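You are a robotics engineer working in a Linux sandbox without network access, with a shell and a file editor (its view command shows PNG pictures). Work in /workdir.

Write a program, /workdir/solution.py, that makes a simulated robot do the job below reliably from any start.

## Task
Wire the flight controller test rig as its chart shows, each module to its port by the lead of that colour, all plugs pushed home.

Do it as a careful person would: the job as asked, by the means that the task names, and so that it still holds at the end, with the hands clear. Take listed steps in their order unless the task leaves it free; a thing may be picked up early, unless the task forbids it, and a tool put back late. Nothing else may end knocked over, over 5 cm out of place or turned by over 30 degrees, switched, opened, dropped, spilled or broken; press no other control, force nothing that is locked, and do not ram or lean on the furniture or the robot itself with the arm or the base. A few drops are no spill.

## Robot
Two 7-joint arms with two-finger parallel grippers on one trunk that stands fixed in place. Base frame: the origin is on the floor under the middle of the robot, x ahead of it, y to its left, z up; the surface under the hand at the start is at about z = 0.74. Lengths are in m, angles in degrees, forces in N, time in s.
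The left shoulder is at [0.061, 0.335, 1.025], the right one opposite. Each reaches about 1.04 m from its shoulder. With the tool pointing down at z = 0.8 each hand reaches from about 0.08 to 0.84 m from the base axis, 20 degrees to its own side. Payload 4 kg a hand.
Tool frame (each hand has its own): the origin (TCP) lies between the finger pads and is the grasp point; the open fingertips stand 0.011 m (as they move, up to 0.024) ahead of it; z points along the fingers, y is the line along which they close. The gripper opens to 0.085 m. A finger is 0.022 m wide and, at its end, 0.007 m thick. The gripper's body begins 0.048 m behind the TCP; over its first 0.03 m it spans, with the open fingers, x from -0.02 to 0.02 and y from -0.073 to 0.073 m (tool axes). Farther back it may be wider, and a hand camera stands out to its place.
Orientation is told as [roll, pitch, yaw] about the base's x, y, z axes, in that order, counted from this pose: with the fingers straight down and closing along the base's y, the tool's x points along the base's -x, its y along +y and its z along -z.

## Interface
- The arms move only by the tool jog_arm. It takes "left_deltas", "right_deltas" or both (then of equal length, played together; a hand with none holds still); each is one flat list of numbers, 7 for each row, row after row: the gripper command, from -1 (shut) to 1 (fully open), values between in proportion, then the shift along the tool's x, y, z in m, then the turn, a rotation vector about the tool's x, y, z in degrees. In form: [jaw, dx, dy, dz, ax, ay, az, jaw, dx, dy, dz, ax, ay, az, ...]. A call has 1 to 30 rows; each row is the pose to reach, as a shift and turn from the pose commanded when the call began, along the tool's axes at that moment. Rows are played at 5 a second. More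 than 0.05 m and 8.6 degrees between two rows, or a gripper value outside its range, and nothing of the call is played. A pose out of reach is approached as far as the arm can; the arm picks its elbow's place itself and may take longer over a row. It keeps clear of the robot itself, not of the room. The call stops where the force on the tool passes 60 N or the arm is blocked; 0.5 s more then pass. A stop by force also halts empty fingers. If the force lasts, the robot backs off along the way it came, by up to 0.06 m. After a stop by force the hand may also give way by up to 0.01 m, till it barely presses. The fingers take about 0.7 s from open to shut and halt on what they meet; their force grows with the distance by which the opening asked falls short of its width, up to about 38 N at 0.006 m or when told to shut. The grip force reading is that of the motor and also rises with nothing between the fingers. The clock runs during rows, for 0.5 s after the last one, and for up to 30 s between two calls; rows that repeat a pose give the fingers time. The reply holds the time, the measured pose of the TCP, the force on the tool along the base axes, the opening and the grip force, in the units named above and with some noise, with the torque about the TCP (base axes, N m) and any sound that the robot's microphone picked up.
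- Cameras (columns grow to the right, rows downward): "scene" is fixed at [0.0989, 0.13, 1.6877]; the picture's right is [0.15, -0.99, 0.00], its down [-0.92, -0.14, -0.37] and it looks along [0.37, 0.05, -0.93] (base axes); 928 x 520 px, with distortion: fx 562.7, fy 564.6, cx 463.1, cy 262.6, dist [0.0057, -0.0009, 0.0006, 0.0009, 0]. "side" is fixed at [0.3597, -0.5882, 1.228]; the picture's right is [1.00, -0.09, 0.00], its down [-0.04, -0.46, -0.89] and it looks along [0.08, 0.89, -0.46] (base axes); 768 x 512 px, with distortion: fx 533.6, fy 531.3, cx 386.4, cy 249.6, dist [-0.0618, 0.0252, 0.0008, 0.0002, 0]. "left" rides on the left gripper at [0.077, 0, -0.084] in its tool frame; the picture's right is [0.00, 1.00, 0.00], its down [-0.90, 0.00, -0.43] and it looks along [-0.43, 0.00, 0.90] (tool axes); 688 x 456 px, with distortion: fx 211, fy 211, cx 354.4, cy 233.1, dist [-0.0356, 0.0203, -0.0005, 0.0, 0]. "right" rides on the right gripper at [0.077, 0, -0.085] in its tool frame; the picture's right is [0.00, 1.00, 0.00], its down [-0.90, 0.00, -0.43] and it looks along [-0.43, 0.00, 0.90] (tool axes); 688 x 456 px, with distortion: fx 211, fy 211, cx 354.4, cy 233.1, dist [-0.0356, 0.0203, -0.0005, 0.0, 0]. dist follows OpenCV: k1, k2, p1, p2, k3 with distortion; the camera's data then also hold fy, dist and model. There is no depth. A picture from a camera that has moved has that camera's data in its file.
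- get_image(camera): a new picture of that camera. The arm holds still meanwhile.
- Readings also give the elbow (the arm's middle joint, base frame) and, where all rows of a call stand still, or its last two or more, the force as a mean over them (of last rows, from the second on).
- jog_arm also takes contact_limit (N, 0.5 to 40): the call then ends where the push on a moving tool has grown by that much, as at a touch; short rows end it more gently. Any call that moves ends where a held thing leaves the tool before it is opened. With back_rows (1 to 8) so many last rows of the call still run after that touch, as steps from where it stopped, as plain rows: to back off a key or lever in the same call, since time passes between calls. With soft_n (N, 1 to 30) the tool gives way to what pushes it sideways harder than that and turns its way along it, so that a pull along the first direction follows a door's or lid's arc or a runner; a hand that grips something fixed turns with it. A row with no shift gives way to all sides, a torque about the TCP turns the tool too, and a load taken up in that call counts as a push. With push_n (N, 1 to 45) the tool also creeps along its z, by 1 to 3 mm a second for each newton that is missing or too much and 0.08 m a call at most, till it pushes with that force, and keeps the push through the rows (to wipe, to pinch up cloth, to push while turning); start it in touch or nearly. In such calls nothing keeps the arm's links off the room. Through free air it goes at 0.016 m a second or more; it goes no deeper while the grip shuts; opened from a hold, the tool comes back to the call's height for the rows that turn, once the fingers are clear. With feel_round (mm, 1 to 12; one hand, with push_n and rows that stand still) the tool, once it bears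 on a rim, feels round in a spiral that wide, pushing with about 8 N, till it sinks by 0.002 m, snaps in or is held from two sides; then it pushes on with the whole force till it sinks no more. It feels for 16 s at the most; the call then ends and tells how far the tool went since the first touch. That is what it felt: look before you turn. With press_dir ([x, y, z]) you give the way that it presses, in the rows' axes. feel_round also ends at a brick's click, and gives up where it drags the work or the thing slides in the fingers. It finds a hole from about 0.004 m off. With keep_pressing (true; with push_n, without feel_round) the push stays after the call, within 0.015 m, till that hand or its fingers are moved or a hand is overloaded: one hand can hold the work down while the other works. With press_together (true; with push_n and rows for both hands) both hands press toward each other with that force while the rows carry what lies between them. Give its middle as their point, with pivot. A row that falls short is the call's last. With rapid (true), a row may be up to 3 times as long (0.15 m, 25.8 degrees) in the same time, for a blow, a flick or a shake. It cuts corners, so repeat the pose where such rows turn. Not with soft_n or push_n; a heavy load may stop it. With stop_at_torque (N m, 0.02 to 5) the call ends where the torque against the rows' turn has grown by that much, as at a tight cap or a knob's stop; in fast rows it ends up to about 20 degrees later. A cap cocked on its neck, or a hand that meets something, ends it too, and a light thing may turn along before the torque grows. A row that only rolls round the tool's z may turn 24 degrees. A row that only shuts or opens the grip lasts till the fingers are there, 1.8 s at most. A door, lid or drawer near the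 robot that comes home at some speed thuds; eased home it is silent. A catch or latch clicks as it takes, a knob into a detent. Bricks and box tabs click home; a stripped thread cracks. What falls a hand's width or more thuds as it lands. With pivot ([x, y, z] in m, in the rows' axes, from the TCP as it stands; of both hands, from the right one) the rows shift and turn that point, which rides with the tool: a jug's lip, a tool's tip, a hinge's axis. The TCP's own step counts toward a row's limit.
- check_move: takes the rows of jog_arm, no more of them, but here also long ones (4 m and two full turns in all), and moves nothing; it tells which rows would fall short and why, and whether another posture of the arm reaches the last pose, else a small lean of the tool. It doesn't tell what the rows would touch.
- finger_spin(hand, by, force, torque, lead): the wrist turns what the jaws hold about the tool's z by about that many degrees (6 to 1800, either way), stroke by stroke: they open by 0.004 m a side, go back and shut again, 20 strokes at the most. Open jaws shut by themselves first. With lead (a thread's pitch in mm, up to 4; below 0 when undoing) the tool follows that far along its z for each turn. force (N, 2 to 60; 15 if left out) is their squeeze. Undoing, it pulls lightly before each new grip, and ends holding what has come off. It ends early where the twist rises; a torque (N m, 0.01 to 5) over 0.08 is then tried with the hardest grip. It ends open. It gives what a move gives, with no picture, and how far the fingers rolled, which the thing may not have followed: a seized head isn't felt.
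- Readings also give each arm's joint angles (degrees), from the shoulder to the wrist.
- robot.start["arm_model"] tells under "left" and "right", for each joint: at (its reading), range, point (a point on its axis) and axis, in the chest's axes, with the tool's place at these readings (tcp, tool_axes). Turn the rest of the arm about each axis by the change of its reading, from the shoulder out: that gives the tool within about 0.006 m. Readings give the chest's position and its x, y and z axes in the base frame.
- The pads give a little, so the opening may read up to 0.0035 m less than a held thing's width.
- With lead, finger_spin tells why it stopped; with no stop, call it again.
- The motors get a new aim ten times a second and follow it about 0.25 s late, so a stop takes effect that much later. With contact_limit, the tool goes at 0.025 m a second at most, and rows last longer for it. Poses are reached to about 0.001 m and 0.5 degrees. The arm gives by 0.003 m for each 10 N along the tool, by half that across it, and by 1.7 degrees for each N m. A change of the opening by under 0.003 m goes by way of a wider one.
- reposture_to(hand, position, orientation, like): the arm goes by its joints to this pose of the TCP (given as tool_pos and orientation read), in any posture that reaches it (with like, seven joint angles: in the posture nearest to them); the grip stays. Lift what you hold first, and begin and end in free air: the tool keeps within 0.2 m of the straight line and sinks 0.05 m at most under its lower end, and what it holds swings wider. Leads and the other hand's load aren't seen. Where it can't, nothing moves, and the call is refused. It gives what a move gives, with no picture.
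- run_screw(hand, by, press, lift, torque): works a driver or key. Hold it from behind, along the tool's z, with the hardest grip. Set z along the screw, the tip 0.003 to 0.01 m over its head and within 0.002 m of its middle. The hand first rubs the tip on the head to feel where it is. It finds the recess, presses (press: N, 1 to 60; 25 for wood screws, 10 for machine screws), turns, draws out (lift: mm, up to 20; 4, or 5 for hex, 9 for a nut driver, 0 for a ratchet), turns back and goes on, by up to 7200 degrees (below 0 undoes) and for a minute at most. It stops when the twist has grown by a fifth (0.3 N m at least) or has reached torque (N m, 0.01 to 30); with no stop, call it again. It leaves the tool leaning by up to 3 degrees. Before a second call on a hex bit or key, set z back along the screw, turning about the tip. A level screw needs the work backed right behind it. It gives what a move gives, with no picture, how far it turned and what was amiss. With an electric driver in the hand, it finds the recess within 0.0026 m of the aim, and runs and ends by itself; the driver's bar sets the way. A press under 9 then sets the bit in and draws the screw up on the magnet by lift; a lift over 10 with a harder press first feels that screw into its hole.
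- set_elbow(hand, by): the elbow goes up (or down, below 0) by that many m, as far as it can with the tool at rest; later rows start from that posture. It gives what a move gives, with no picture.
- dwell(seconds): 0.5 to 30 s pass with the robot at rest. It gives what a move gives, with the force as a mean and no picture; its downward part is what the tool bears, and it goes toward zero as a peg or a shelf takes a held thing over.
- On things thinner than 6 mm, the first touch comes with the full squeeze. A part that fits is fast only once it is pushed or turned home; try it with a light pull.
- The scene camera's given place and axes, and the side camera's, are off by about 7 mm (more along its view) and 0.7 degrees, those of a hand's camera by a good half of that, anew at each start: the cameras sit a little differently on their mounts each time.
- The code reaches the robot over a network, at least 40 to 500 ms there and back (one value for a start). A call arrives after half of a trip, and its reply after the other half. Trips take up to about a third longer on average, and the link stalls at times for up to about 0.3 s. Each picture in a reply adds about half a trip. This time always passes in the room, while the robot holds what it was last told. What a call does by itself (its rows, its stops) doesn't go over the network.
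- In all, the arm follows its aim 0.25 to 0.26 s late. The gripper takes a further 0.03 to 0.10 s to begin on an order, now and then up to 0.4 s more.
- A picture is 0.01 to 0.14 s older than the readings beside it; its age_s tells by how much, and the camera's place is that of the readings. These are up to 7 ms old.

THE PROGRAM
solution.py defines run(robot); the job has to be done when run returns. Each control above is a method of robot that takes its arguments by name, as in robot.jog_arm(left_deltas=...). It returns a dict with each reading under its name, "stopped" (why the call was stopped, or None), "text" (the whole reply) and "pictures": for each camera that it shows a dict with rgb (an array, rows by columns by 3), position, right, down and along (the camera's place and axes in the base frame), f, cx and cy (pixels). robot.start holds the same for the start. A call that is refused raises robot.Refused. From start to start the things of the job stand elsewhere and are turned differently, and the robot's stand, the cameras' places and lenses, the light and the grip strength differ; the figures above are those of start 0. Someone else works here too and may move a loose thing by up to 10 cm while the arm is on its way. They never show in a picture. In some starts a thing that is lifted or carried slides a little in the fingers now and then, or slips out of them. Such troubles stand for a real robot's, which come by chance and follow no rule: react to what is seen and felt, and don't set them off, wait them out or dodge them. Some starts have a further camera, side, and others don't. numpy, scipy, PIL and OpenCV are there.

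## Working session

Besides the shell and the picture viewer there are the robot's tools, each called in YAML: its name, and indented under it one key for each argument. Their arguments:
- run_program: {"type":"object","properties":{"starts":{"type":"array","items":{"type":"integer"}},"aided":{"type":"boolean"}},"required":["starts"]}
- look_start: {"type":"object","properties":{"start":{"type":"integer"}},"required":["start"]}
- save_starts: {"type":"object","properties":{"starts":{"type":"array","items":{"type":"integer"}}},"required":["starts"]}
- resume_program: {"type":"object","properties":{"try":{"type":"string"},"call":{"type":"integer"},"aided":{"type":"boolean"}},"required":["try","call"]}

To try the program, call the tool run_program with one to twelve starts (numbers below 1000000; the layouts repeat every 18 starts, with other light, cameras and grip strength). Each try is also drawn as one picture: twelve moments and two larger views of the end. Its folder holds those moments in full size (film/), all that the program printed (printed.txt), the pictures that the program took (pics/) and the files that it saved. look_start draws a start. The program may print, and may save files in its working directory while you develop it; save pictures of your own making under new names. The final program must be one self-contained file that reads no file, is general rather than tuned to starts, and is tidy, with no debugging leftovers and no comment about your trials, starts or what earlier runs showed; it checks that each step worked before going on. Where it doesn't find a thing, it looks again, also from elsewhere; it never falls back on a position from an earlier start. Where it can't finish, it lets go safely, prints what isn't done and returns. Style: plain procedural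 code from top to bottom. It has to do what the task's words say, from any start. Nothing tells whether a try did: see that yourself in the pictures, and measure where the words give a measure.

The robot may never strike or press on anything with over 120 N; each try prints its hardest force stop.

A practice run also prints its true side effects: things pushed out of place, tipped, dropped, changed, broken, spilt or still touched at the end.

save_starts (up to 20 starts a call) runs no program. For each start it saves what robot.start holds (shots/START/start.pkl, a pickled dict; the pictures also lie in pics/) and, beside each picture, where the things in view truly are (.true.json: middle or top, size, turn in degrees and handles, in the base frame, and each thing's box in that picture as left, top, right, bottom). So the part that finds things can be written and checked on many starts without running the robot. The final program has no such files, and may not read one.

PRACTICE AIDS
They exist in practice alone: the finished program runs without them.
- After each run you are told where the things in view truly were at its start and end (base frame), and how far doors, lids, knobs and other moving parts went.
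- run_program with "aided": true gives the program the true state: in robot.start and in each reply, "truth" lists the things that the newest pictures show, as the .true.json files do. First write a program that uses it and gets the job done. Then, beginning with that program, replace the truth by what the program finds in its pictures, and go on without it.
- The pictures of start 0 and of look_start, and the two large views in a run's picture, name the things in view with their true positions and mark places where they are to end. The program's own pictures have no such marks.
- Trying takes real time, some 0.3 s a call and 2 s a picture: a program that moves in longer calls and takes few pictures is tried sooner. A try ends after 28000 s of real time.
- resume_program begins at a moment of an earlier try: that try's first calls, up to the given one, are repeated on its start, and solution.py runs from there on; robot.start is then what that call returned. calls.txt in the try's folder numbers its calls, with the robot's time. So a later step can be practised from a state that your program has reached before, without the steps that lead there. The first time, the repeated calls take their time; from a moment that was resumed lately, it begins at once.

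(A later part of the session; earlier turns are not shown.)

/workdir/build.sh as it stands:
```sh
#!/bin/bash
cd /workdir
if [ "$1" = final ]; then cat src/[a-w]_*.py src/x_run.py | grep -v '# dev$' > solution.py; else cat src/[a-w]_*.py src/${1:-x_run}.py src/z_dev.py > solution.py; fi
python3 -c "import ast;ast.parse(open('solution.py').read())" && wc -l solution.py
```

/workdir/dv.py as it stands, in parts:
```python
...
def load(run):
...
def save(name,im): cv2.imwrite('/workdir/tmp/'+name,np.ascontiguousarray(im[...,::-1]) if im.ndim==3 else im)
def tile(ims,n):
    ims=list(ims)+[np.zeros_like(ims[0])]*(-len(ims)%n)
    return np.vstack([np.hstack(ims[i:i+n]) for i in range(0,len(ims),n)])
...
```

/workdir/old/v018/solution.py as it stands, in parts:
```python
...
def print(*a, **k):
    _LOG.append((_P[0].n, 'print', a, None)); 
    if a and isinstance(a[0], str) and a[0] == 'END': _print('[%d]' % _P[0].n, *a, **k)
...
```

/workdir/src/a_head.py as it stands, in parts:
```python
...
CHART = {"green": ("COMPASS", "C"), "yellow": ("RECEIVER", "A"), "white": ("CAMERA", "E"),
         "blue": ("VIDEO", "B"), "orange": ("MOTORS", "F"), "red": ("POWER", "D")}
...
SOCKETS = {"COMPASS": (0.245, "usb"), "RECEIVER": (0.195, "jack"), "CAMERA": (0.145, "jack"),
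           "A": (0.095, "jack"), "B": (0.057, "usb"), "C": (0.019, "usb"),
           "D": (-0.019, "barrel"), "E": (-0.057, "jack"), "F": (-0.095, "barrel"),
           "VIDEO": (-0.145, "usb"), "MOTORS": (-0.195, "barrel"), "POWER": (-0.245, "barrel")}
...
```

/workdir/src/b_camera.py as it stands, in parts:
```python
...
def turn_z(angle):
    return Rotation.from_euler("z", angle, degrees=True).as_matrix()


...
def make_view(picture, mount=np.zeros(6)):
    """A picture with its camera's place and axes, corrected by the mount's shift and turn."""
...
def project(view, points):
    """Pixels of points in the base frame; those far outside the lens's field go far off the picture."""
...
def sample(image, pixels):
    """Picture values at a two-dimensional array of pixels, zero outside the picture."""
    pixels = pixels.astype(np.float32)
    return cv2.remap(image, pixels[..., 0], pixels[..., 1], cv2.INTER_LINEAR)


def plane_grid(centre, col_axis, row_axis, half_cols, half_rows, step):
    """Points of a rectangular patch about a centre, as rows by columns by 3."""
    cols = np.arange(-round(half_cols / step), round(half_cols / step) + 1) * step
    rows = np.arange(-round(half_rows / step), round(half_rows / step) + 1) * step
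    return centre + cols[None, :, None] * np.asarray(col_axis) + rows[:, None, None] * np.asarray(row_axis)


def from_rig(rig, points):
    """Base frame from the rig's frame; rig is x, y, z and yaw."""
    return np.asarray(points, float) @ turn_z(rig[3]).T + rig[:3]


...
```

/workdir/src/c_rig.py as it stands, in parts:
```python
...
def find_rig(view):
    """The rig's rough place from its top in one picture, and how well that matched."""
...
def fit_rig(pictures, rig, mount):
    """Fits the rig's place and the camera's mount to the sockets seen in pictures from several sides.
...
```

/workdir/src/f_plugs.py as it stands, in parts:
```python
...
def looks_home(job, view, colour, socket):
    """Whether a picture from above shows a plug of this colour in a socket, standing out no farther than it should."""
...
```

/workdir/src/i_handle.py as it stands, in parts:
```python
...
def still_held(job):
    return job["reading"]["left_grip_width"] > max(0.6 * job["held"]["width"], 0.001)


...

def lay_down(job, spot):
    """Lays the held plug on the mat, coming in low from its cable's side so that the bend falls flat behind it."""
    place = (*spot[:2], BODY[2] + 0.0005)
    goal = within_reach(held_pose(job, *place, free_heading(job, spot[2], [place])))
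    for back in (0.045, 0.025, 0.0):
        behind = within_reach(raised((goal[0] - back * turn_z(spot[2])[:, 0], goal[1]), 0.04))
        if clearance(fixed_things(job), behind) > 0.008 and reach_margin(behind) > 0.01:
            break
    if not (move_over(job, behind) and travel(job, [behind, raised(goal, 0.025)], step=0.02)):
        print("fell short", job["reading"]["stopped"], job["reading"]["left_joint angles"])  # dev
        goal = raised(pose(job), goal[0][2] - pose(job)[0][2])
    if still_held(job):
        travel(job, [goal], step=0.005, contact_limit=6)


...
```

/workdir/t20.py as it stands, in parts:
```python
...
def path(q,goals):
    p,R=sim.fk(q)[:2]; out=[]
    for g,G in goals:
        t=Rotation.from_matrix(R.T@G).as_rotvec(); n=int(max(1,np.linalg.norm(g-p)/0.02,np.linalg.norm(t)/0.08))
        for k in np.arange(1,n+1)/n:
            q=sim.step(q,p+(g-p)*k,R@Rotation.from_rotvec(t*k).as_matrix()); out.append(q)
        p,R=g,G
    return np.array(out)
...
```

```bash
cd /workdir && python3 - <<'E'
s=open('src/i_handle.py').read()
old='''        lay_down(job, spot)
    if socket is not None and job["held"]["kind"] == "plug":
'''
new='''        lay_down(job, spot)
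    if not still_held(job):
        print(f"The {colour} lead has slipped out of the fingers; looking for it again.")
    if socket is not None and job["held"]["kind"] == "plug":
'''
assert old in s
open('src/i_handle.py','w').write(s.replace(old,new))
E
./build.sh final && cp src/*.py old/v024/ && cp solution.py old/v024/final.py && md5sum solution.py
```

```text
1253 solution.py
63a3be53f6fc3addf6754a7af4082c9d  solution.py
```

run_program:
  starts: [102,103,104,105,106,107,108,109,111,115,146,148]

```text
start 102: the program ran to its end; ended at 1014 s after 536 calls; force stops 0; side effects: none; picture: runs/024_start102/film.png
truly, at the start (base frame, m): green lead middle [0.502, 0.239, 0.743]; green plug middle [0.578, 0.312, 0.746], turned -59.0 degrees; green plug middle [0.6, 0.276, 0.746], turned -58.0 degrees; yellow lead middle [0.4, 0.083, 0.742]; yellow plug middle [0.5, 0.129, 0.746], turned -67.0 degrees; yellow plug middle [0.497, 0.112, 0.746], turned -61.0 degrees; white lead middle [0.402, 0.506, 0.742]; white plug middle [0.51, 0.522, 0.746], turned -93.0 degrees; white plug middle [0.507, 0.48, 0.746], turned -93.0 degrees; blue lead middle [0.493, 0.03, 0.742]; blue plug middle [0.592, 0.064, 0.746], turned -81.0 degrees; blue plug middle [0.599, 0.024, 0.746], turned -85.0 degrees; orange lead middle [0.465, 0.38, 0.742]; orange plug middle [0.568, 0.405, 0.746], turned -88.0 degrees; orange plug middle [0.57, 0.363, 0.746], turned -88.0 degrees; red lead middle [0.438, 0.177, 0.742]
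truly, at the end (base frame, m): green lead middle [0.55, 0.388, 0.757]; green plug middle [0.632, 0.5, 0.776], turned -89.0 degrees; green plug middle [0.633, 0.274, 0.776], turned -90.0 degrees; yellow lead middle [0.535, 0.407, 0.755]; yellow plug middle [0.636, 0.45, 0.776], turned -90.0 degrees; yellow plug middle [0.636, 0.35, 0.776], turned -90.0 degrees; white lead middle [0.547, 0.309, 0.778]; white plug middle [0.636, 0.4, 0.776], turned -90.0 degrees; white plug middle [0.636, 0.198, 0.776], turned -90.0 degrees; blue lead middle [0.566, 0.23, 0.78]; blue plug middle [0.633, 0.312, 0.776], turned 90.0 degrees; blue plug middle [0.633, 0.11, 0.776], turned -90.0 degrees; orange lead middle [0.535, 0.123, 0.762]; orange plug middle [0.634, 0.16, 0.776], turned -90.0 degrees; orange plug middle [0.634, 0.06, 0.776], turned -60.0 degrees; red lead middle [0.551, 0.123, 0.756]
The blue lead has slipped out of the fingers; looking for it again.
The blue lead has slipped out of the fingers; looking for it again.

start 103: the program ran to its end; ended at 740 s after 410 calls; force stops 0; side effects: none; picture: runs/024_start103/film.png
truly, at the start (base frame, m): green lead middle [0.306, 0.185, 0.742]; green plug middle [0.407, 0.212, 0.746], turned -86.0 degrees; green plug middle [0.41, 0.17, 0.746], turned -86.0 degrees; yellow lead middle [0.301, -0.033, 0.742]; yellow plug middle [0.392, 0.025, 0.746], turned -69.0 degrees; yellow plug middle [0.408, -0.014, 0.746], turned -69.0 degrees; white lead middle [0.34, 0.373, 0.742]; white plug middle [0.445, 0.4, 0.746], turned -87.0 degrees; white plug middle [0.448, 0.358, 0.746], turned -87.0 degrees; blue lead middle [0.346, -0.101, 0.742]; blue plug middle [0.451, -0.099, 0.746], turned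 -101.0 degrees; blue plug middle [0.443, -0.141, 0.746], turned -101.0 degrees; orange lead middle [0.331, 0.275, 0.742]; orange plug middle [0.434, 0.304, 0.746], turned -86.0 degrees; orange plug middle [0.437, 0.262, 0.746], turned -86.0 degrees; red lead middle [0.308, 0.099, 0.742]
truly, at the end (base frame, m): green lead middle [0.4, 0.288, 0.756]; green plug middle [0.483, 0.4, 0.776], turned -89.0 degrees; green plug middle [0.483, 0.175, 0.776], turned -91.0 degrees; yellow lead middle [0.384, 0.307, 0.758]; yellow plug middle [0.486, 0.35, 0.776], turned -90.0 degrees; yellow plug middle [0.486, 0.25, 0.776], turned -90.0 degrees; white lead middle [0.395, 0.2, 0.758]; white plug middle [0.486, 0.3, 0.776], turned -90.0 degrees; white plug middle [0.486, 0.098, 0.776], turned -90.0 degrees; blue lead middle [0.393, 0.115, 0.76]; blue plug middle [0.483, 0.212, 0.776], turned -90.0 degrees; blue plug middle [0.482, 0.011, 0.777], turned -92.0 degrees; orange lead middle [0.384, 0.007, 0.758]; orange plug middle [0.484, 0.06, 0.776], turned -90.0 degrees; orange plug middle [0.484, -0.04, 0.776], turned -90.0 degrees; red lead middle [0.401, 0.023, 0.757]

start 104: the program ran to its end; ended at 702 s after 388 calls; force stops 0; side effects: none; picture: runs/024_start104/film.png
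truly, at the start (base frame, m): green lead middle [0.336, 0.34, 0.743]; green plug middle [0.437, 0.309, 0.746], turned -119.0 degrees; green plug middle [0.416, 0.272, 0.746], turned -117.0 degrees; yellow lead middle [0.336, 0.128, 0.742]; yellow plug middle [0.444, 0.139, 0.746], turned -95.0 degrees; yellow plug middle [0.44, 0.097, 0.746], turned -95.0 degrees; white lead middle [0.286, 0.459, 0.742]; white plug middle [0.384, 0.507, 0.746], turned -75.0 degrees; white plug middle [0.395, 0.466, 0.746], turned -75.0 degrees; blue lead middle [0.261, -0.055, 0.742]; blue plug middle [0.327, 0.027, 0.746], turned -50.0 degrees; blue plug middle [0.353, -0.005, 0.746], turned -50.0 degrees; orange lead middle [0.297, 0.328, 0.744]; orange plug middle [0.373, 0.402, 0.747], turned -57.0 degrees; orange plug middle [0.397, 0.366, 0.747], turned -57.0 degrees; red lead middle [0.356, 0.216, 0.742]
truly, at the end (base frame, m): green lead middle [0.4, 0.385, 0.756]; green plug middle [0.483, 0.5, 0.776], turned -90.0 degrees; green plug middle [0.483, 0.274, 0.776], turned -91.0 degrees; yellow lead middle [0.384, 0.392, 0.757]; yellow plug middle [0.486, 0.45, 0.776], turned -90.0 degrees; yellow plug middle [0.486, 0.35, 0.776], turned -90.0 degrees; white lead middle [0.394, 0.3, 0.757]; white plug middle [0.486, 0.4, 0.776], turned -90.0 degrees; white plug middle [0.486, 0.198, 0.776], turned -90.0 degrees; blue lead middle [0.394, 0.21, 0.76]; blue plug middle [0.483, 0.312, 0.776], turned -90.0 degrees; blue plug middle [0.483, 0.11, 0.776], turned -91.0 degrees; orange lead middle [0.385, 0.1, 0.759]; orange plug middle [0.484, 0.16, 0.776], turned -90.0 degrees; orange plug middle [0.484, 0.06, 0.776], turned -90.0 degrees; red lead middle [0.401, 0.122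, 0.756]

start 105: the program ran to its end; ended at 684 s after 373 calls; force stops 0; side effects: none; picture: runs/024_start105/film.png
truly, at the start (base frame, m): green lead middle [0.504, 0.157, 0.748]; green plug middle [0.59, 0.215, 0.746], turned -68.0 degrees; green plug middle [0.606, 0.176, 0.746], turned -68.0 degrees; yellow lead middle [0.455, 0.012, 0.742]; yellow plug middle [0.56, 0.039, 0.746], turned -87.0 degrees; yellow plug middle [0.562, -0.003, 0.746], turned -87.0 degrees; white lead middle [0.395, 0.442, 0.742]; white plug middle [0.501, 0.416, 0.746], turned -115.0 degrees; white plug middle [0.483, 0.377, 0.746], turned -115.0 degrees; blue lead middle [0.503, -0.101, 0.742]; blue plug middle [0.608, -0.089, 0.746], turned -95.0 degrees; blue plug middle [0.604, -0.131, 0.746], turned -95.0 degrees; orange lead middle [0.466, 0.295, 0.742]; orange plug middle [0.571, 0.313, 0.746], turned -91.0 degrees; orange plug middle [0.57, 0.271, 0.746], turned -92.0 degrees; red lead middle [0.431, 0.17, 0.742]
truly, at the end (base frame, m): green lead middle [0.549, 0.288, 0.758]; green plug middle [0.633, 0.4, 0.776], turned -89.0 degrees; green plug middle [0.633, 0.174, 0.776], turned -90.0 degrees; yellow lead middle [0.534, 0.29, 0.759]; yellow plug middle [0.636, 0.35, 0.776], turned -68.0 degrees; yellow plug middle [0.636, 0.25, 0.776], turned -90.0 degrees; white lead middle [0.544, 0.199, 0.758]; white plug middle [0.636, 0.3, 0.776], turned -90.0 degrees; white plug middle [0.636, 0.098, 0.776], turned -90.0 degrees; blue lead middle [0.544, 0.111, 0.759]; blue plug middle [0.633, 0.212, 0.776], turned -90.0 degrees; blue plug middle [0.633, 0.01, 0.776], turned -91.0 degrees; orange lead middle [0.535, 0.017, 0.756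]; orange plug middle [0.634, 0.06, 0.776], turned -90.0 degrees; orange plug middle [0.634, -0.04, 0.776], turned -90.0 degrees; red lead middle [0.551, 0.024, 0.755]

start 106: the program ran to its end; ended at 890 s after 498 calls; force stops 0; side effects: none; picture: runs/024_start106/film.png
truly, at the start (base frame, m): green lead middle [0.421, 0.306, 0.742]; green plug middle [0.525, 0.314, 0.746], turned -97.0 degrees; green plug middle [0.52, 0.272, 0.746], turned -97.0 degrees; yellow lead middle [0.367, 0.11, 0.742]; yellow plug middle [0.473, 0.134, 0.746], turned -88.0 degrees; yellow plug middle [0.474, 0.092, 0.746], turned -88.0 degrees; white lead middle [0.455, 0.552, 0.742]; white plug middle [0.564, 0.551, 0.746], turned -102.0 degrees; white plug middle [0.555, 0.51, 0.746], turned -102.0 degrees; blue lead middle [0.368, 0.006, 0.742]; blue plug middle [0.472, 0.02, 0.746], turned -94.0 degrees; blue plug middle [0.469, -0.022, 0.746], turned -94.0 degrees; orange lead middle [0.427, 0.416, 0.742]; orange plug middle [0.53, 0.441, 0.746], turned -88.0 degrees; orange plug middle [0.532, 0.399, 0.746], turned -88.0 degrees; red lead middle [0.456, 0.165, 0.742]
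truly, at the end (base frame, m): green lead middle [0.5, 0.387, 0.756]; green plug middle [0.582, 0.5, 0.776], turned -89.0 degrees; green plug middle [0.583, 0.274, 0.776], turned -90.0 degrees; yellow lead middle [0.485, 0.389, 0.757]; yellow plug middle [0.586, 0.45, 0.776], turned -90.0 degrees; yellow plug middle [0.586, 0.35, 0.776], turned -90.0 degrees; white lead middle [0.501, 0.301, 0.76]; white plug middle [0.586, 0.198, 0.776], turned -14.0 degrees; white plug middle [0.586, 0.4, 0.776], turned -79.0 degrees; blue lead middle [0.494, 0.211, 0.759]; blue plug middle [0.583, 0.312, 0.776], turned -89.0 degrees; blue plug middle [0.583, 0.11, 0.776], turned -90.0 degrees; orange lead middle [0.533, 0.16, 0.766]; orange plug middle [0.584, 0.16, 0.776], turned -90.0 degrees; orange plug middle [0.584, 0.06, 0.776], turned -90.0 degrees; red lead middle [0.508, 0.131, 0.759]

start 107: the program ran to its end; ended at 829 s after 454 calls; force stops 0; side effects: none; picture: runs/024_start107/film.png
truly, at the start (base frame, m): green lead middle [0.261, 0.212, 0.744]; green plug middle [0.37, 0.216, 0.747], turned -99.0 degrees; green plug middle [0.353, 0.167, 0.747], turned -99.0 degrees; yellow lead middle [0.259, 0.056, 0.742]; yellow plug middle [0.365, 0.033, 0.746], turned -113.0 degrees; yellow plug middle [0.348, -0.006, 0.746], turned -113.0 degrees; white lead middle [0.343, 0.376, 0.742]; white plug middle [0.436, 0.433, 0.746], turned -70.0 degrees; white plug middle [0.451, 0.393, 0.746], turned -70.0 degrees; blue lead middle [0.322, -0.076, 0.742]; blue plug middle [0.425, -0.099, 0.746], turned -114.0 degrees; blue plug middle [0.408, -0.137, 0.746], turned -114.0 degrees; orange lead middle [0.297, 0.228, 0.743]; orange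 plug middle [0.375, 0.3, 0.746], turned -60.0 degrees; orange plug middle [0.397, 0.263, 0.746], turned -58.0 degrees; red lead middle [0.356, 0.074, 0.743]
truly, at the end (base frame, m): green lead middle [0.418, 0.287, 0.765]; green plug middle [0.483, 0.4, 0.776], turned 90.0 degrees; green plug middle [0.483, 0.174, 0.776], turned 90.0 degrees; yellow lead middle [0.384, 0.304, 0.758]; yellow plug middle [0.486, 0.35, 0.776], turned -90.0 degrees; yellow plug middle [0.486, 0.25, 0.776], turned -90.0 degrees; white lead middle [0.395, 0.198, 0.758]; white plug middle [0.486, 0.3, 0.776], turned -90.0 degrees; white plug middle [0.486, 0.098, 0.776], turned -90.0 degrees; blue lead middle [0.394, 0.112, 0.76]; blue plug middle [0.482, 0.212, 0.777], turned -90.0 degrees; blue plug middle [0.483, 0.01, 0.776], turned -91.0 degrees; orange lead middle [0.385, 0.016, 0.756]; orange plug middle [0.484, 0.06, 0.776], turned -90.0 degrees; orange plug middle [0.484, -0.04, 0.776], turned -90.0 degrees; red lead middle [0.401, 0.026, 0.758]

start 108: the program ran to its end; ended at 751 s after 444 calls; force stops 0; side effects: none; picture: runs/024_start108/film.png
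truly, at the start (base frame, m): green lead middle [0.319, 0.224, 0.742]; green plug middle [0.423, 0.238, 0.746], turned -94.0 degrees; green plug middle [0.421, 0.196, 0.746], turned -94.0 degrees; yellow lead middle [0.318, 0.0, 0.743]; yellow plug middle [0.404, 0.055, 0.746], turned -73.0 degrees; yellow plug middle [0.429, 0.023, 0.747], turned -72.0 degrees; white lead middle [0.371, 0.393, 0.742]; white plug middle [0.459, 0.457, 0.746], turned -65.0 degrees; white plug middle [0.477, 0.419, 0.746], turned -65.0 degrees; blue lead middle [0.337, -0.135, 0.742]; blue plug middle [0.416, -0.066, 0.746], turned -60.0 degrees; blue plug middle [0.437, -0.102, 0.746], turned -60.0 degrees; orange lead middle [0.311, 0.323, 0.742]; orange plug middle [0.418, 0.326, 0.746], turned -100.0 degrees; orange plug middle [0.41, 0.284, 0.746], turned -100.0 degrees; red lead middle [0.405, 0.012, 0.742]
truly, at the end (base frame, m): green lead middle [0.456, 0.284, 0.755]; green plug middle [0.533, 0.4, 0.776], turned -89.0 degrees; green plug middle [0.533, 0.174, 0.776], turned -90.0 degrees; yellow lead middle [0.433, 0.301, 0.759]; yellow plug middle [0.536, 0.35, 0.776], turned -90.0 degrees; yellow plug middle [0.536, 0.25, 0.776], turned -90.0 degrees; white lead middle [0.445, 0.198, 0.758]; white plug middle [0.536, 0.3, 0.776], turned -90.0 degrees; white plug middle [0.536, 0.098, 0.776], turned -90.0 degrees; blue lead middle [0.444, 0.11, 0.761]; blue plug middle [0.532, 0.212, 0.777], turned -89.0 degrees; blue plug middle [0.533, 0.01, 0.776], turned -91.0 degrees; orange lead middle [0.433, 0.008, 0.757]; orange plug middle [0.534, 0.06, 0.776], turned -90.0 degrees; orange plug middle [0.534, -0.04, 0.775], turned -90.0 degrees; red lead middle [0.451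, 0.024, 0.757]

start 109: the program ran to its end; ended at 689 s after 408 calls; force stops 0; side effects: none; picture: runs/024_start109/film.png
truly, at the start (base frame, m): green lead middle [0.352, 0.254, 0.742]; green plug middle [0.457, 0.264, 0.746], turned -96.0 degrees; green plug middle [0.452, 0.222, 0.746], turned -96.0 degrees; yellow lead middle [0.346, 0.089, 0.742]; yellow plug middle [0.454, 0.096, 0.746], turned -97.0 degrees; yellow plug middle [0.449, 0.054, 0.746], turned -97.0 degrees; white lead middle [0.248, 0.321, 0.74]; white plug middle [0.355, 0.341, 0.746], turned -90.0 degrees; white plug middle [0.355, 0.299, 0.746], turned -90.0 degrees; blue lead middle [0.394, -0.039, 0.742]; blue plug middle [0.486, 0.012, 0.746], turned -72.0 degrees; blue plug middle [0.498, -0.028, 0.746], turned -72.0 degrees; orange lead middle [0.393, 0.389, 0.742]; orange plug middle [0.489, 0.435, 0.746], turned -76.0 degrees; orange plug middle [0.499, 0.394, 0.746], turned -76.0 degrees; red lead middle [0.4, 0.151, 0.742]
truly, at the end (base frame, m): green lead middle [0.45, 0.339, 0.758]; green plug middle [0.533, 0.45, 0.776], turned -89.0 degrees; green plug middle [0.533, 0.224, 0.776], turned -90.0 degrees; yellow lead middle [0.433, 0.351, 0.759]; yellow plug middle [0.536, 0.4, 0.776], turned -90.0 degrees; yellow plug middle [0.536, 0.3, 0.776], turned -90.0 degrees; white lead middle [0.445, 0.249, 0.758]; white plug middle [0.536, 0.35, 0.776], turned -90.0 degrees; white plug middle [0.536, 0.148, 0.776], turned -90.0 degrees; blue lead middle [0.444, 0.161, 0.761]; blue plug middle [0.533, 0.262, 0.776], turned -90.0 degrees; blue plug middle [0.533, 0.06, 0.776], turned -91.0 degrees; orange lead middle [0.434, 0.055, 0.757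]; orange plug middle [0.534, 0.11, 0.776], turned -90.0 degrees; orange plug middle [0.534, 0.01, 0.776], turned -90.0 degrees; red lead middle [0.451, 0.073, 0.757]

start 111: the program ran to its end; ended at 717 s after 380 calls; force stops 0; side effects: none; picture: runs/024_start111/film.png
truly, at the start (base frame, m): green lead middle [0.361, 0.344, 0.743]; green plug middle [0.461, 0.314, 0.746], turned -116.0 degrees; green plug middle [0.441, 0.277, 0.746], turned -116.0 degrees; yellow lead middle [0.342, 0.091, 0.742]; yellow plug middle [0.436, 0.139, 0.746], turned -67.0 degrees; yellow plug middle [0.452, 0.1, 0.746], turned -67.0 degrees; white lead middle [0.271, 0.451, 0.742]; white plug middle [0.37, 0.498, 0.746], turned -76.0 degrees; white plug middle [0.38, 0.457, 0.746], turned -76.0 degrees; blue lead middle [0.258, 0.014, 0.741]; blue plug middle [0.35, 0.065, 0.746], turned -73.0 degrees; blue plug middle [0.362, 0.024, 0.746], turned -73.0 degrees; orange lead middle [0.333, 0.375, 0.743]; orange plug middle [0.435, 0.404, 0.746], turned -86.0 degrees; orange plug middle [0.438, 0.365, 0.747], turned -84.0 degrees; red lead middle [0.398, 0.169, 0.742]
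truly, at the end (base frame, m): green lead middle [0.475, 0.389, 0.764]; green plug middle [0.532, 0.5, 0.776], turned 91.0 degrees; green plug middle [0.533, 0.274, 0.776], turned 88.0 degrees; yellow lead middle [0.434, 0.395, 0.761]; yellow plug middle [0.536, 0.45, 0.776], turned 75.0 degrees; yellow plug middle [0.536, 0.35, 0.776], turned -90.0 degrees; white lead middle [0.445, 0.299, 0.759]; white plug middle [0.536, 0.4, 0.776], turned -90.0 degrees; white plug middle [0.536, 0.198, 0.776], turned -90.0 degrees; blue lead middle [0.444, 0.213, 0.76]; blue plug middle [0.533, 0.312, 0.776], turned -90.0 degrees; blue plug middle [0.533, 0.11, 0.776], turned -90.0 degrees; orange lead middle [0.435, 0.114, 0.757]; orange plug middle [0.534, 0.16, 0.776], turned -90.0 degrees; orange plug middle [0.534, 0.06, 0.776], turned -90.0 degrees; red lead middle [0.451, 0.127, 0.758]

start 115: the program ran to its end; ended at 773 s after 395 calls; force stops 0; side effects: none; picture: runs/024_start115/film.png
truly, at the start (base frame, m): green lead middle [0.429, 0.203, 0.742]; green plug middle [0.531, 0.224, 0.746], turned -86.0 degrees; green plug middle [0.533, 0.187, 0.746], turned -94.0 degrees; yellow lead middle [0.403, 0.04, 0.742]; yellow plug middle [0.511, 0.031, 0.746], turned -106.0 degrees; yellow plug middle [0.5, -0.01, 0.746], turned -106.0 degrees; white lead middle [0.477, 0.417, 0.742]; white plug middle [0.584, 0.439, 0.746], turned -90.0 degrees; white plug middle [0.584, 0.397, 0.746], turned -90.0 degrees; blue lead middle [0.505, -0.044, 0.742]; blue plug middle [0.59, 0.023, 0.746], turned -75.0 degrees; blue plug middle [0.601, -0.018, 0.746], turned -75.0 degrees; orange lead middle [0.47, 0.287, 0.742]; orange plug middle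 [0.565, 0.335, 0.746], turned -73.0 degrees; orange plug middle [0.576, 0.295, 0.746], turned -76.0 degrees; red lead middle [0.492, 0.093, 0.742]
truly, at the end (base frame, m): green lead middle [0.55, 0.287, 0.758]; green plug middle [0.633, 0.4, 0.776], turned -90.0 degrees; green plug middle [0.633, 0.174, 0.776], turned -91.0 degrees; yellow lead middle [0.533, 0.3, 0.758]; yellow plug middle [0.636, 0.35, 0.776], turned -90.0 degrees; yellow plug middle [0.636, 0.25, 0.776], turned -90.0 degrees; white lead middle [0.545, 0.193, 0.761]; white plug middle [0.636, 0.3, 0.776], turned -30.0 degrees; white plug middle [0.636, 0.098, 0.776], turned -90.0 degrees; blue lead middle [0.544, 0.105, 0.767]; blue plug middle [0.632, 0.211, 0.777], turned -89.0 degrees; blue plug middle [0.633, 0.01, 0.776], turned -90.0 degrees; orange lead middle [0.534, 0.003, 0.758]; orange plug middle [0.634, 0.06, 0.776], turned -90.0 degrees; orange plug middle [0.634, -0.04, 0.776], turned -90.0 degrees; red lead middle [0.551, 0.021, 0.757]

start 146: the program ran to its end; ended at 826 s after 406 calls; force stops 0; side effects: none; picture: runs/024_start146/film.png
truly, at the start (base frame, m): green lead middle [0.411, 0.146, 0.742]; green plug middle [0.496, 0.211, 0.746], turned -63.0 degrees; green plug middle [0.511, 0.172, 0.746], turned -65.0 degrees; yellow lead middle [0.347, 0.032, 0.743]; yellow plug middle [0.455, 0.036, 0.746], turned -99.0 degrees; yellow plug middle [0.449, -0.006, 0.747], turned -99.0 degrees; white lead middle [0.44, 0.426, 0.742]; white plug middle [0.541, 0.464, 0.746], turned -81.0 degrees; white plug middle [0.548, 0.423, 0.746], turned -81.0 degrees; blue lead middle [0.443, -0.005, 0.742]; blue plug middle [0.547, 0.008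, 0.746], turned -95.0 degrees; blue plug middle [0.544, -0.034, 0.746], turned -95.0 degrees; orange lead middle [0.366, 0.295, 0.742]; orange plug middle [0.469, 0.321, 0.746], turned -87.0 degrees; orange plug middle [0.471, 0.279, 0.746], turned -87.0 degrees; red lead middle [0.399, 0.071, 0.744]
truly, at the end (base frame, m): green lead middle [0.5, 0.288, 0.756]; green plug middle [0.583, 0.4, 0.776], turned -89.0 degrees; green plug middle [0.583, 0.174, 0.776], turned -91.0 degrees; yellow lead middle [0.484, 0.303, 0.757]; yellow plug middle [0.586, 0.35, 0.776], turned -90.0 degrees; yellow plug middle [0.586, 0.25, 0.776], turned -90.0 degrees; white lead middle [0.495, 0.199, 0.757]; white plug middle [0.586, 0.3, 0.776], turned -90.0 degrees; white plug middle [0.586, 0.098, 0.776], turned -90.0 degrees; blue lead middle [0.494, 0.112, 0.759]; blue plug middle [0.583, 0.212, 0.776], turned -90.0 degrees; blue plug middle [0.583, 0.01, 0.776], turned -91.0 degrees; orange lead middle [0.485, 0.016, 0.757]; orange plug middle [0.584, 0.06, 0.776], turned -90.0 degrees; orange plug middle [0.584, -0.04, 0.776], turned -90.0 degrees; red lead middle [0.501, 0.023, 0.757]

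start 148: the program ran to its end; ended at 846 s after 464 calls; force stops 0; side effects: none; picture: runs/024_start148/film.png
truly, at the start (base frame, m): green lead middle [0.352, 0.201, 0.744]; green plug middle [0.459, 0.232, 0.746], turned -84.0 degrees; green plug middle [0.449, 0.19, 0.747], turned -78.0 degrees; yellow lead middle [0.313, 0.039, 0.742]; yellow plug middle [0.421, 0.037, 0.746], turned -102.0 degrees; yellow plug middle [0.412, -0.004, 0.746], turned -102.0 degrees; white lead middle [0.375, 0.391, 0.742]; white plug middle [0.483, 0.395, 0.746], turned -99.0 degrees; white plug middle [0.477, 0.354, 0.746], turned -99.0 degrees; blue lead middle [0.408, -0.05, 0.742]; blue plug middle [0.513, -0.046, 0.746], turned -100.0 degrees; blue plug middle [0.506, -0.088, 0.746], turned -100.0 degrees; orange lead middle [0.308, 0.305, 0.742]; orange plug middle [0.414, 0.312, 0.746], turned -98.0 degrees; orange plug middle [0.408, 0.27, 0.746], turned -98.0 degrees; red lead middle [0.392, 0.158, 0.742]
truly, at the end (base frame, m): green lead middle [0.45, 0.287, 0.758]; green plug middle [0.533, 0.4, 0.776], turned -89.0 degrees; green plug middle [0.533, 0.174, 0.776], turned -91.0 degrees; yellow lead middle [0.434, 0.291, 0.758]; yellow plug middle [0.536, 0.35, 0.776], turned -90.0 degrees; yellow plug middle [0.536, 0.25, 0.776], turned -90.0 degrees; white lead middle [0.445, 0.199, 0.758]; white plug middle [0.536, 0.3, 0.776], turned -90.0 degrees; white plug middle [0.536, 0.098, 0.776], turned -90.0 degrees; blue lead middle [0.451, 0.097, 0.768]; blue plug middle [0.533, 0.212, 0.776], turned 90.0 degrees; blue plug middle [0.533, 0.01, 0.776], turned -90.0 degrees; orange lead middle [0.434, 0.005, 0.759]; orange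 plug middle [0.534, 0.06, 0.776], turned -90.0 degrees; orange plug middle [0.534, -0.04, 0.776], turned -90.0 degrees; red lead middle [0.451, 0.03, 0.759]
```

```bash
cd /workdir && md5sum solution.py old/v024/final.py runs/024_start102/solution.py && ls runs | grep ^024 | tr '\n' ' '; echo; ls runs/024_start102 runs/024_start102/film; ls runs/024_start102/pics | tail -10; for d in runs/024_*; do echo $d $(ls $d/pics/*.png 2>/dev/null | wc -l) "$(cat $d/printed.txt | tr '\n' '|')"; done
```

```text
63a3be53f6fc3addf6754a7af4082c9d  solution.py
63a3be53f6fc3addf6754a7af4082c9d  old/v024/final.py
63a3be53f6fc3addf6754a7af4082c9d  runs/024_start102/solution.py
024_start102 024_start103 024_start104 024_start105 024_start106 024_start107 024_start108 024_start109 024_start111 024_start115 024_start146 024_start148 
runs/024_start102:
calls.txt
film
film.png
pics
printed.txt
solution.py

runs/024_start102/film:
00_0s.png
01_45s.png
02_87s.png
03_113s.png
04_169s.png
05_242s.png
06_339s.png
07_475s.png
08_656s.png
09_771s.png
10_901s.png
11_1014s.png
566_left.json
566_left.png
583_left.json
583_left.png
585_left.json
585_left.png
587_left.json
587_left.png
589_left.json
589_left.png
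runs/024_start102 65 The blue lead has slipped out of the fingers; looking for it again.|The blue lead has slipped out of the fingers; looking for it again.|
runs/024_start103 51 
runs/024_start104 47 
runs/024_start105 49 
runs/024_start106 55 
runs/024_start107 55 
runs/024_start108 54 
runs/024_start109 49 
runs/024_start111 43 
runs/024_start115 51 
runs/024_start146 49 
runs/024_start148 51 
```

View /workdir/runs/024_start102/film.png

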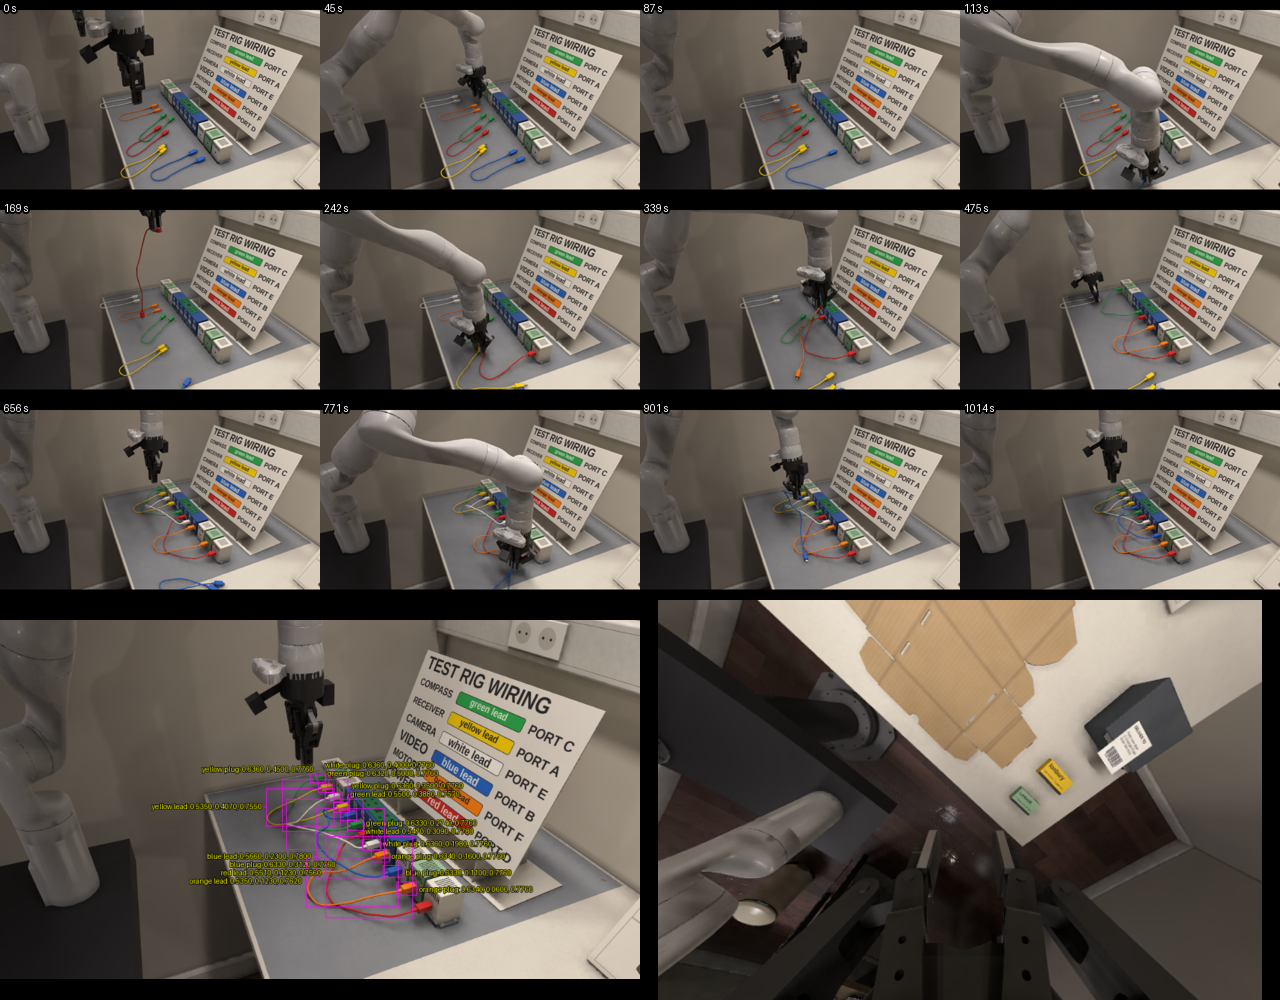

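```bash
cd /workdir && cat > t65.py <<'E'
# end state of final-build runs from their saved pictures
import dv, json, io, contextlib
from dv import *
def pic(f):
    p=json.load(open(f[:-4]+'.json')); p['rgb']=np.ascontiguousarray(cv2.imread(f)[...,::-1]); return p
ims=[]
for run in sys.argv[1:]:
    fs=sorted(glob.glob(f'runs/{run}/pics/*_left.png'),key=lambda f:int(os.path.basename(f).split('_')[0]))
    P=[pic(f) for f in fs]
    if np.linalg.norm(np.array(P[0]['position'])-P[1]['position'])>0 and int(os.path.basename(fs[0]).split('_')[0])==0: P=P[1:]
    rig=find_rig(make_view(P[0]))[1]; mount=np.zeros(6)
    rig,mount,c,m=fit_rig(P[1:2],rig,mount); rig,mount,c,m=fit_rig(P[1:7],rig,mount)
    job={'rig':rig,'mount':mount}; out={}; strips=[]
    for k,p in enumerate(P[-4:]):
        v=make_view(p,mount); names=list(SOCKETS)[3*k:3*k+3]
        for col in CHART:
            for n in CHART[col]:
                if n in names:
                    b=io.StringIO()
                    with contextlib.redirect_stdout(b): looks_home(job,v,col,n)
                    out[n]=round(float(b.getvalue().split()[-1])*1000,1)
        hi,lo=[0.275,0.12,0.0,-0.12][k],[0.12,0.0,-0.12,-0.275][k]
        g=plane_grid(from_rig(rig,[-0.025,(hi+lo)/2,0.0425]),-turn_z(rig[3])[:,1],-turn_z(rig[3])[:,0],(hi-lo)/2,0.05,0.00075)
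        strips.append(sample(v['rgb'],project(v,g)))
    im=np.ascontiguousarray(np.hstack(strips)); cv2.putText(im,run[9:],(3,im.shape[0]-6),0,0.55,(255,255,0),2); ims.append(im)
    print(run,rig.round(3),c,'red',out['D'],out['POWER'],'others',min(v for n,v in out.items() if n not in('D','POWER')),max(v for n,v in out.items() if n not in('D','POWER')))
save('m.png',tile(ims,2))
E
python3 t65.py $(ls runs | grep ^024)
```

```text
024_start102 [ 0.648  0.256  0.739 -0.006] 39 red 29.3 28.6 others 27.6 29.6
024_start103 [0.498 0.156 0.739 0.1  ] 40 red 29.9 29.7 others 27.5 29.5
024_start104 [0.498 0.256 0.74  0.061] 41 red 29.7 29.2 others 27.8 29.7
024_start105 [0.648 0.155 0.739 0.05 ] 39 red 29.5 29.3 others 27.9 29.5
024_start106 [0.598 0.255 0.741 0.001] 41 red 28.7 28.5 others 27.3 29.6
024_start107 [ 0.498  0.155  0.741 -0.045] 39 red 28.8 28.5 others 27.3 29.7
024_start108 [0.548 0.156 0.738 0.03 ] 41 red 29.3 29.3 others 28.0 29.8
024_start109 [0.548 0.205 0.74  0.047] 38 red 28.2 29.1 others 26.8 29.1
024_start111 [ 0.548  0.255  0.741 -0.   ] 41 red 29.0 28.6 others 27.3 29.4
024_start115 [ 0.648  0.155  0.74  -0.01 ] 40 red 28.6 28.8 others 27.3 29.5
024_start146 [0.598 0.155 0.741 0.035] 39 red 29.0 29.5 others 27.3 29.3
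024_start148 [0.548 0.155 0.74  0.006] 37 red 29.0 29.2 others 27.3 29.7
```

View /workdir/tmp/m.png

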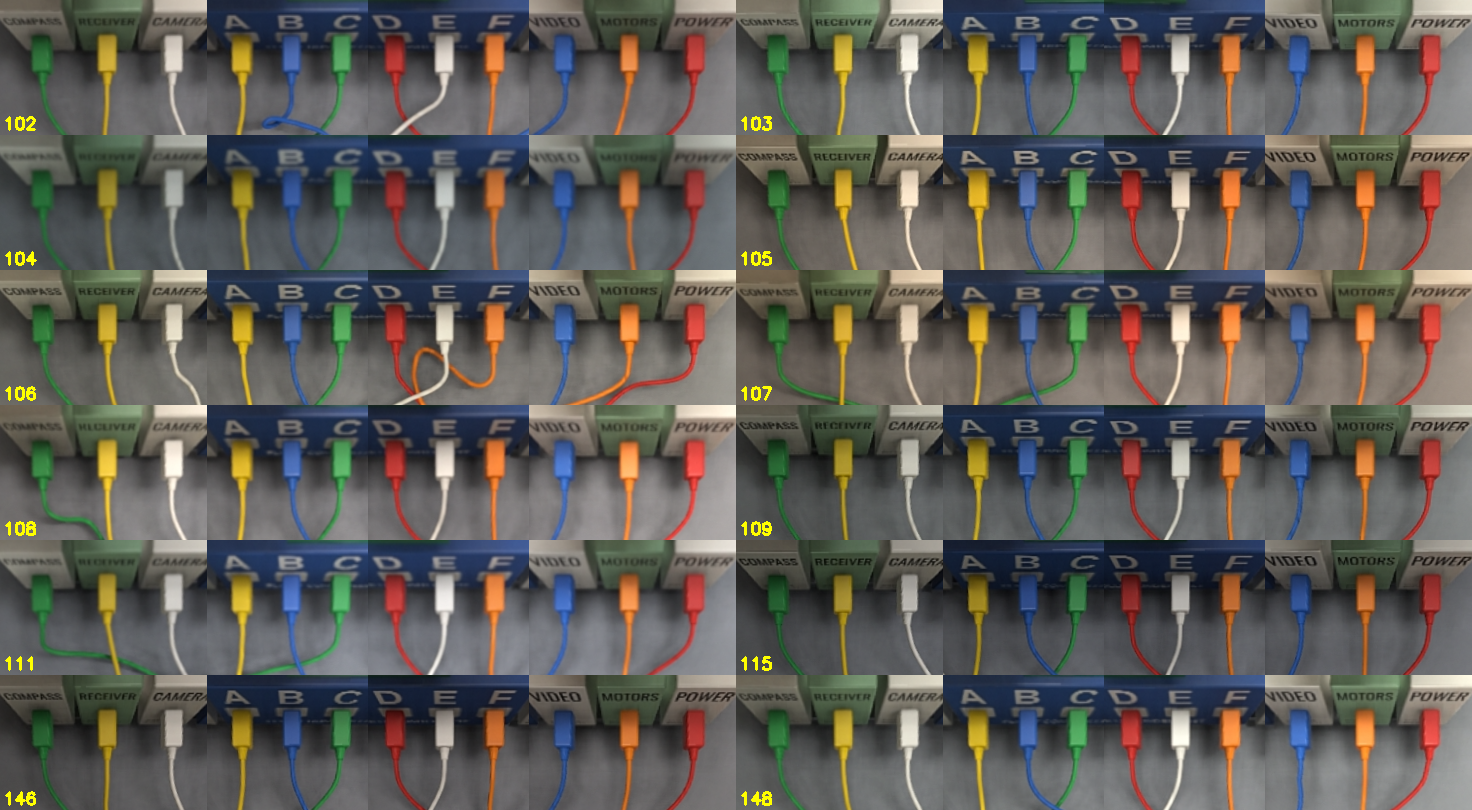

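```bash
cd /workdir && for s in 102 103 104 105 106 107 108 109 111 115 146 148; do echo -n "$s:$(ls -d runs/*_start$s | wc -l) "; done; echo; python3 - <<'E'
import cv2,glob,numpy as np
ims=[]
for s in (106,102):
    im=cv2.imread(sorted(glob.glob(f'runs/024_start{s}/film/*.png'))[-1]); h,w=im.shape[:2]
    im=im[int(.3*h):int(.95*h),int(.3*w):int(.8*w)]; im=cv2.resize(im,(720,int(720*im.shape[0]/im.shape[1])),interpolation=cv2.INTER_CUBIC)
    cv2.putText(im,str(s),(5,25),0,0.8,(0,255,255),2); ims.append(im)
cv2.imwrite('tmp/m.png',np.hstack(ims))
E
cmp solution.py runs/024_start148/solution.py && echo same
```

```text
102:1 103:1 104:1 105:1 106:1 107:1 108:1 109:1 111:1 115:1 146:1 148:1 
same
```

View /workdir/tmp/m.png

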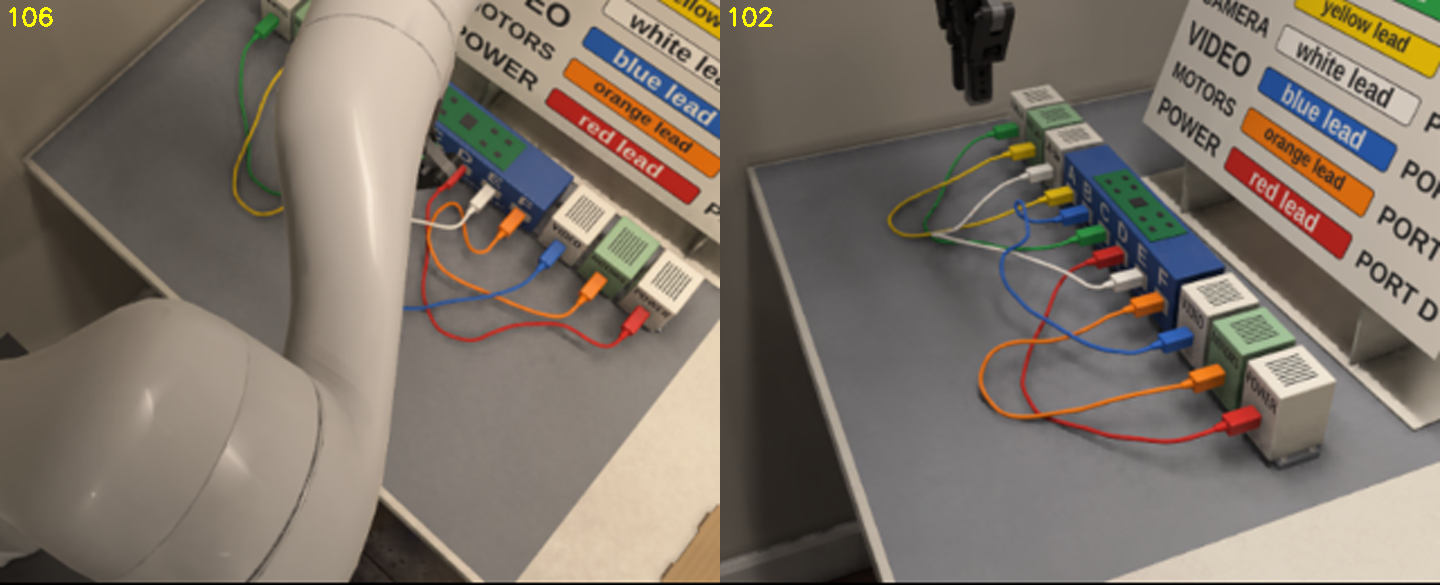

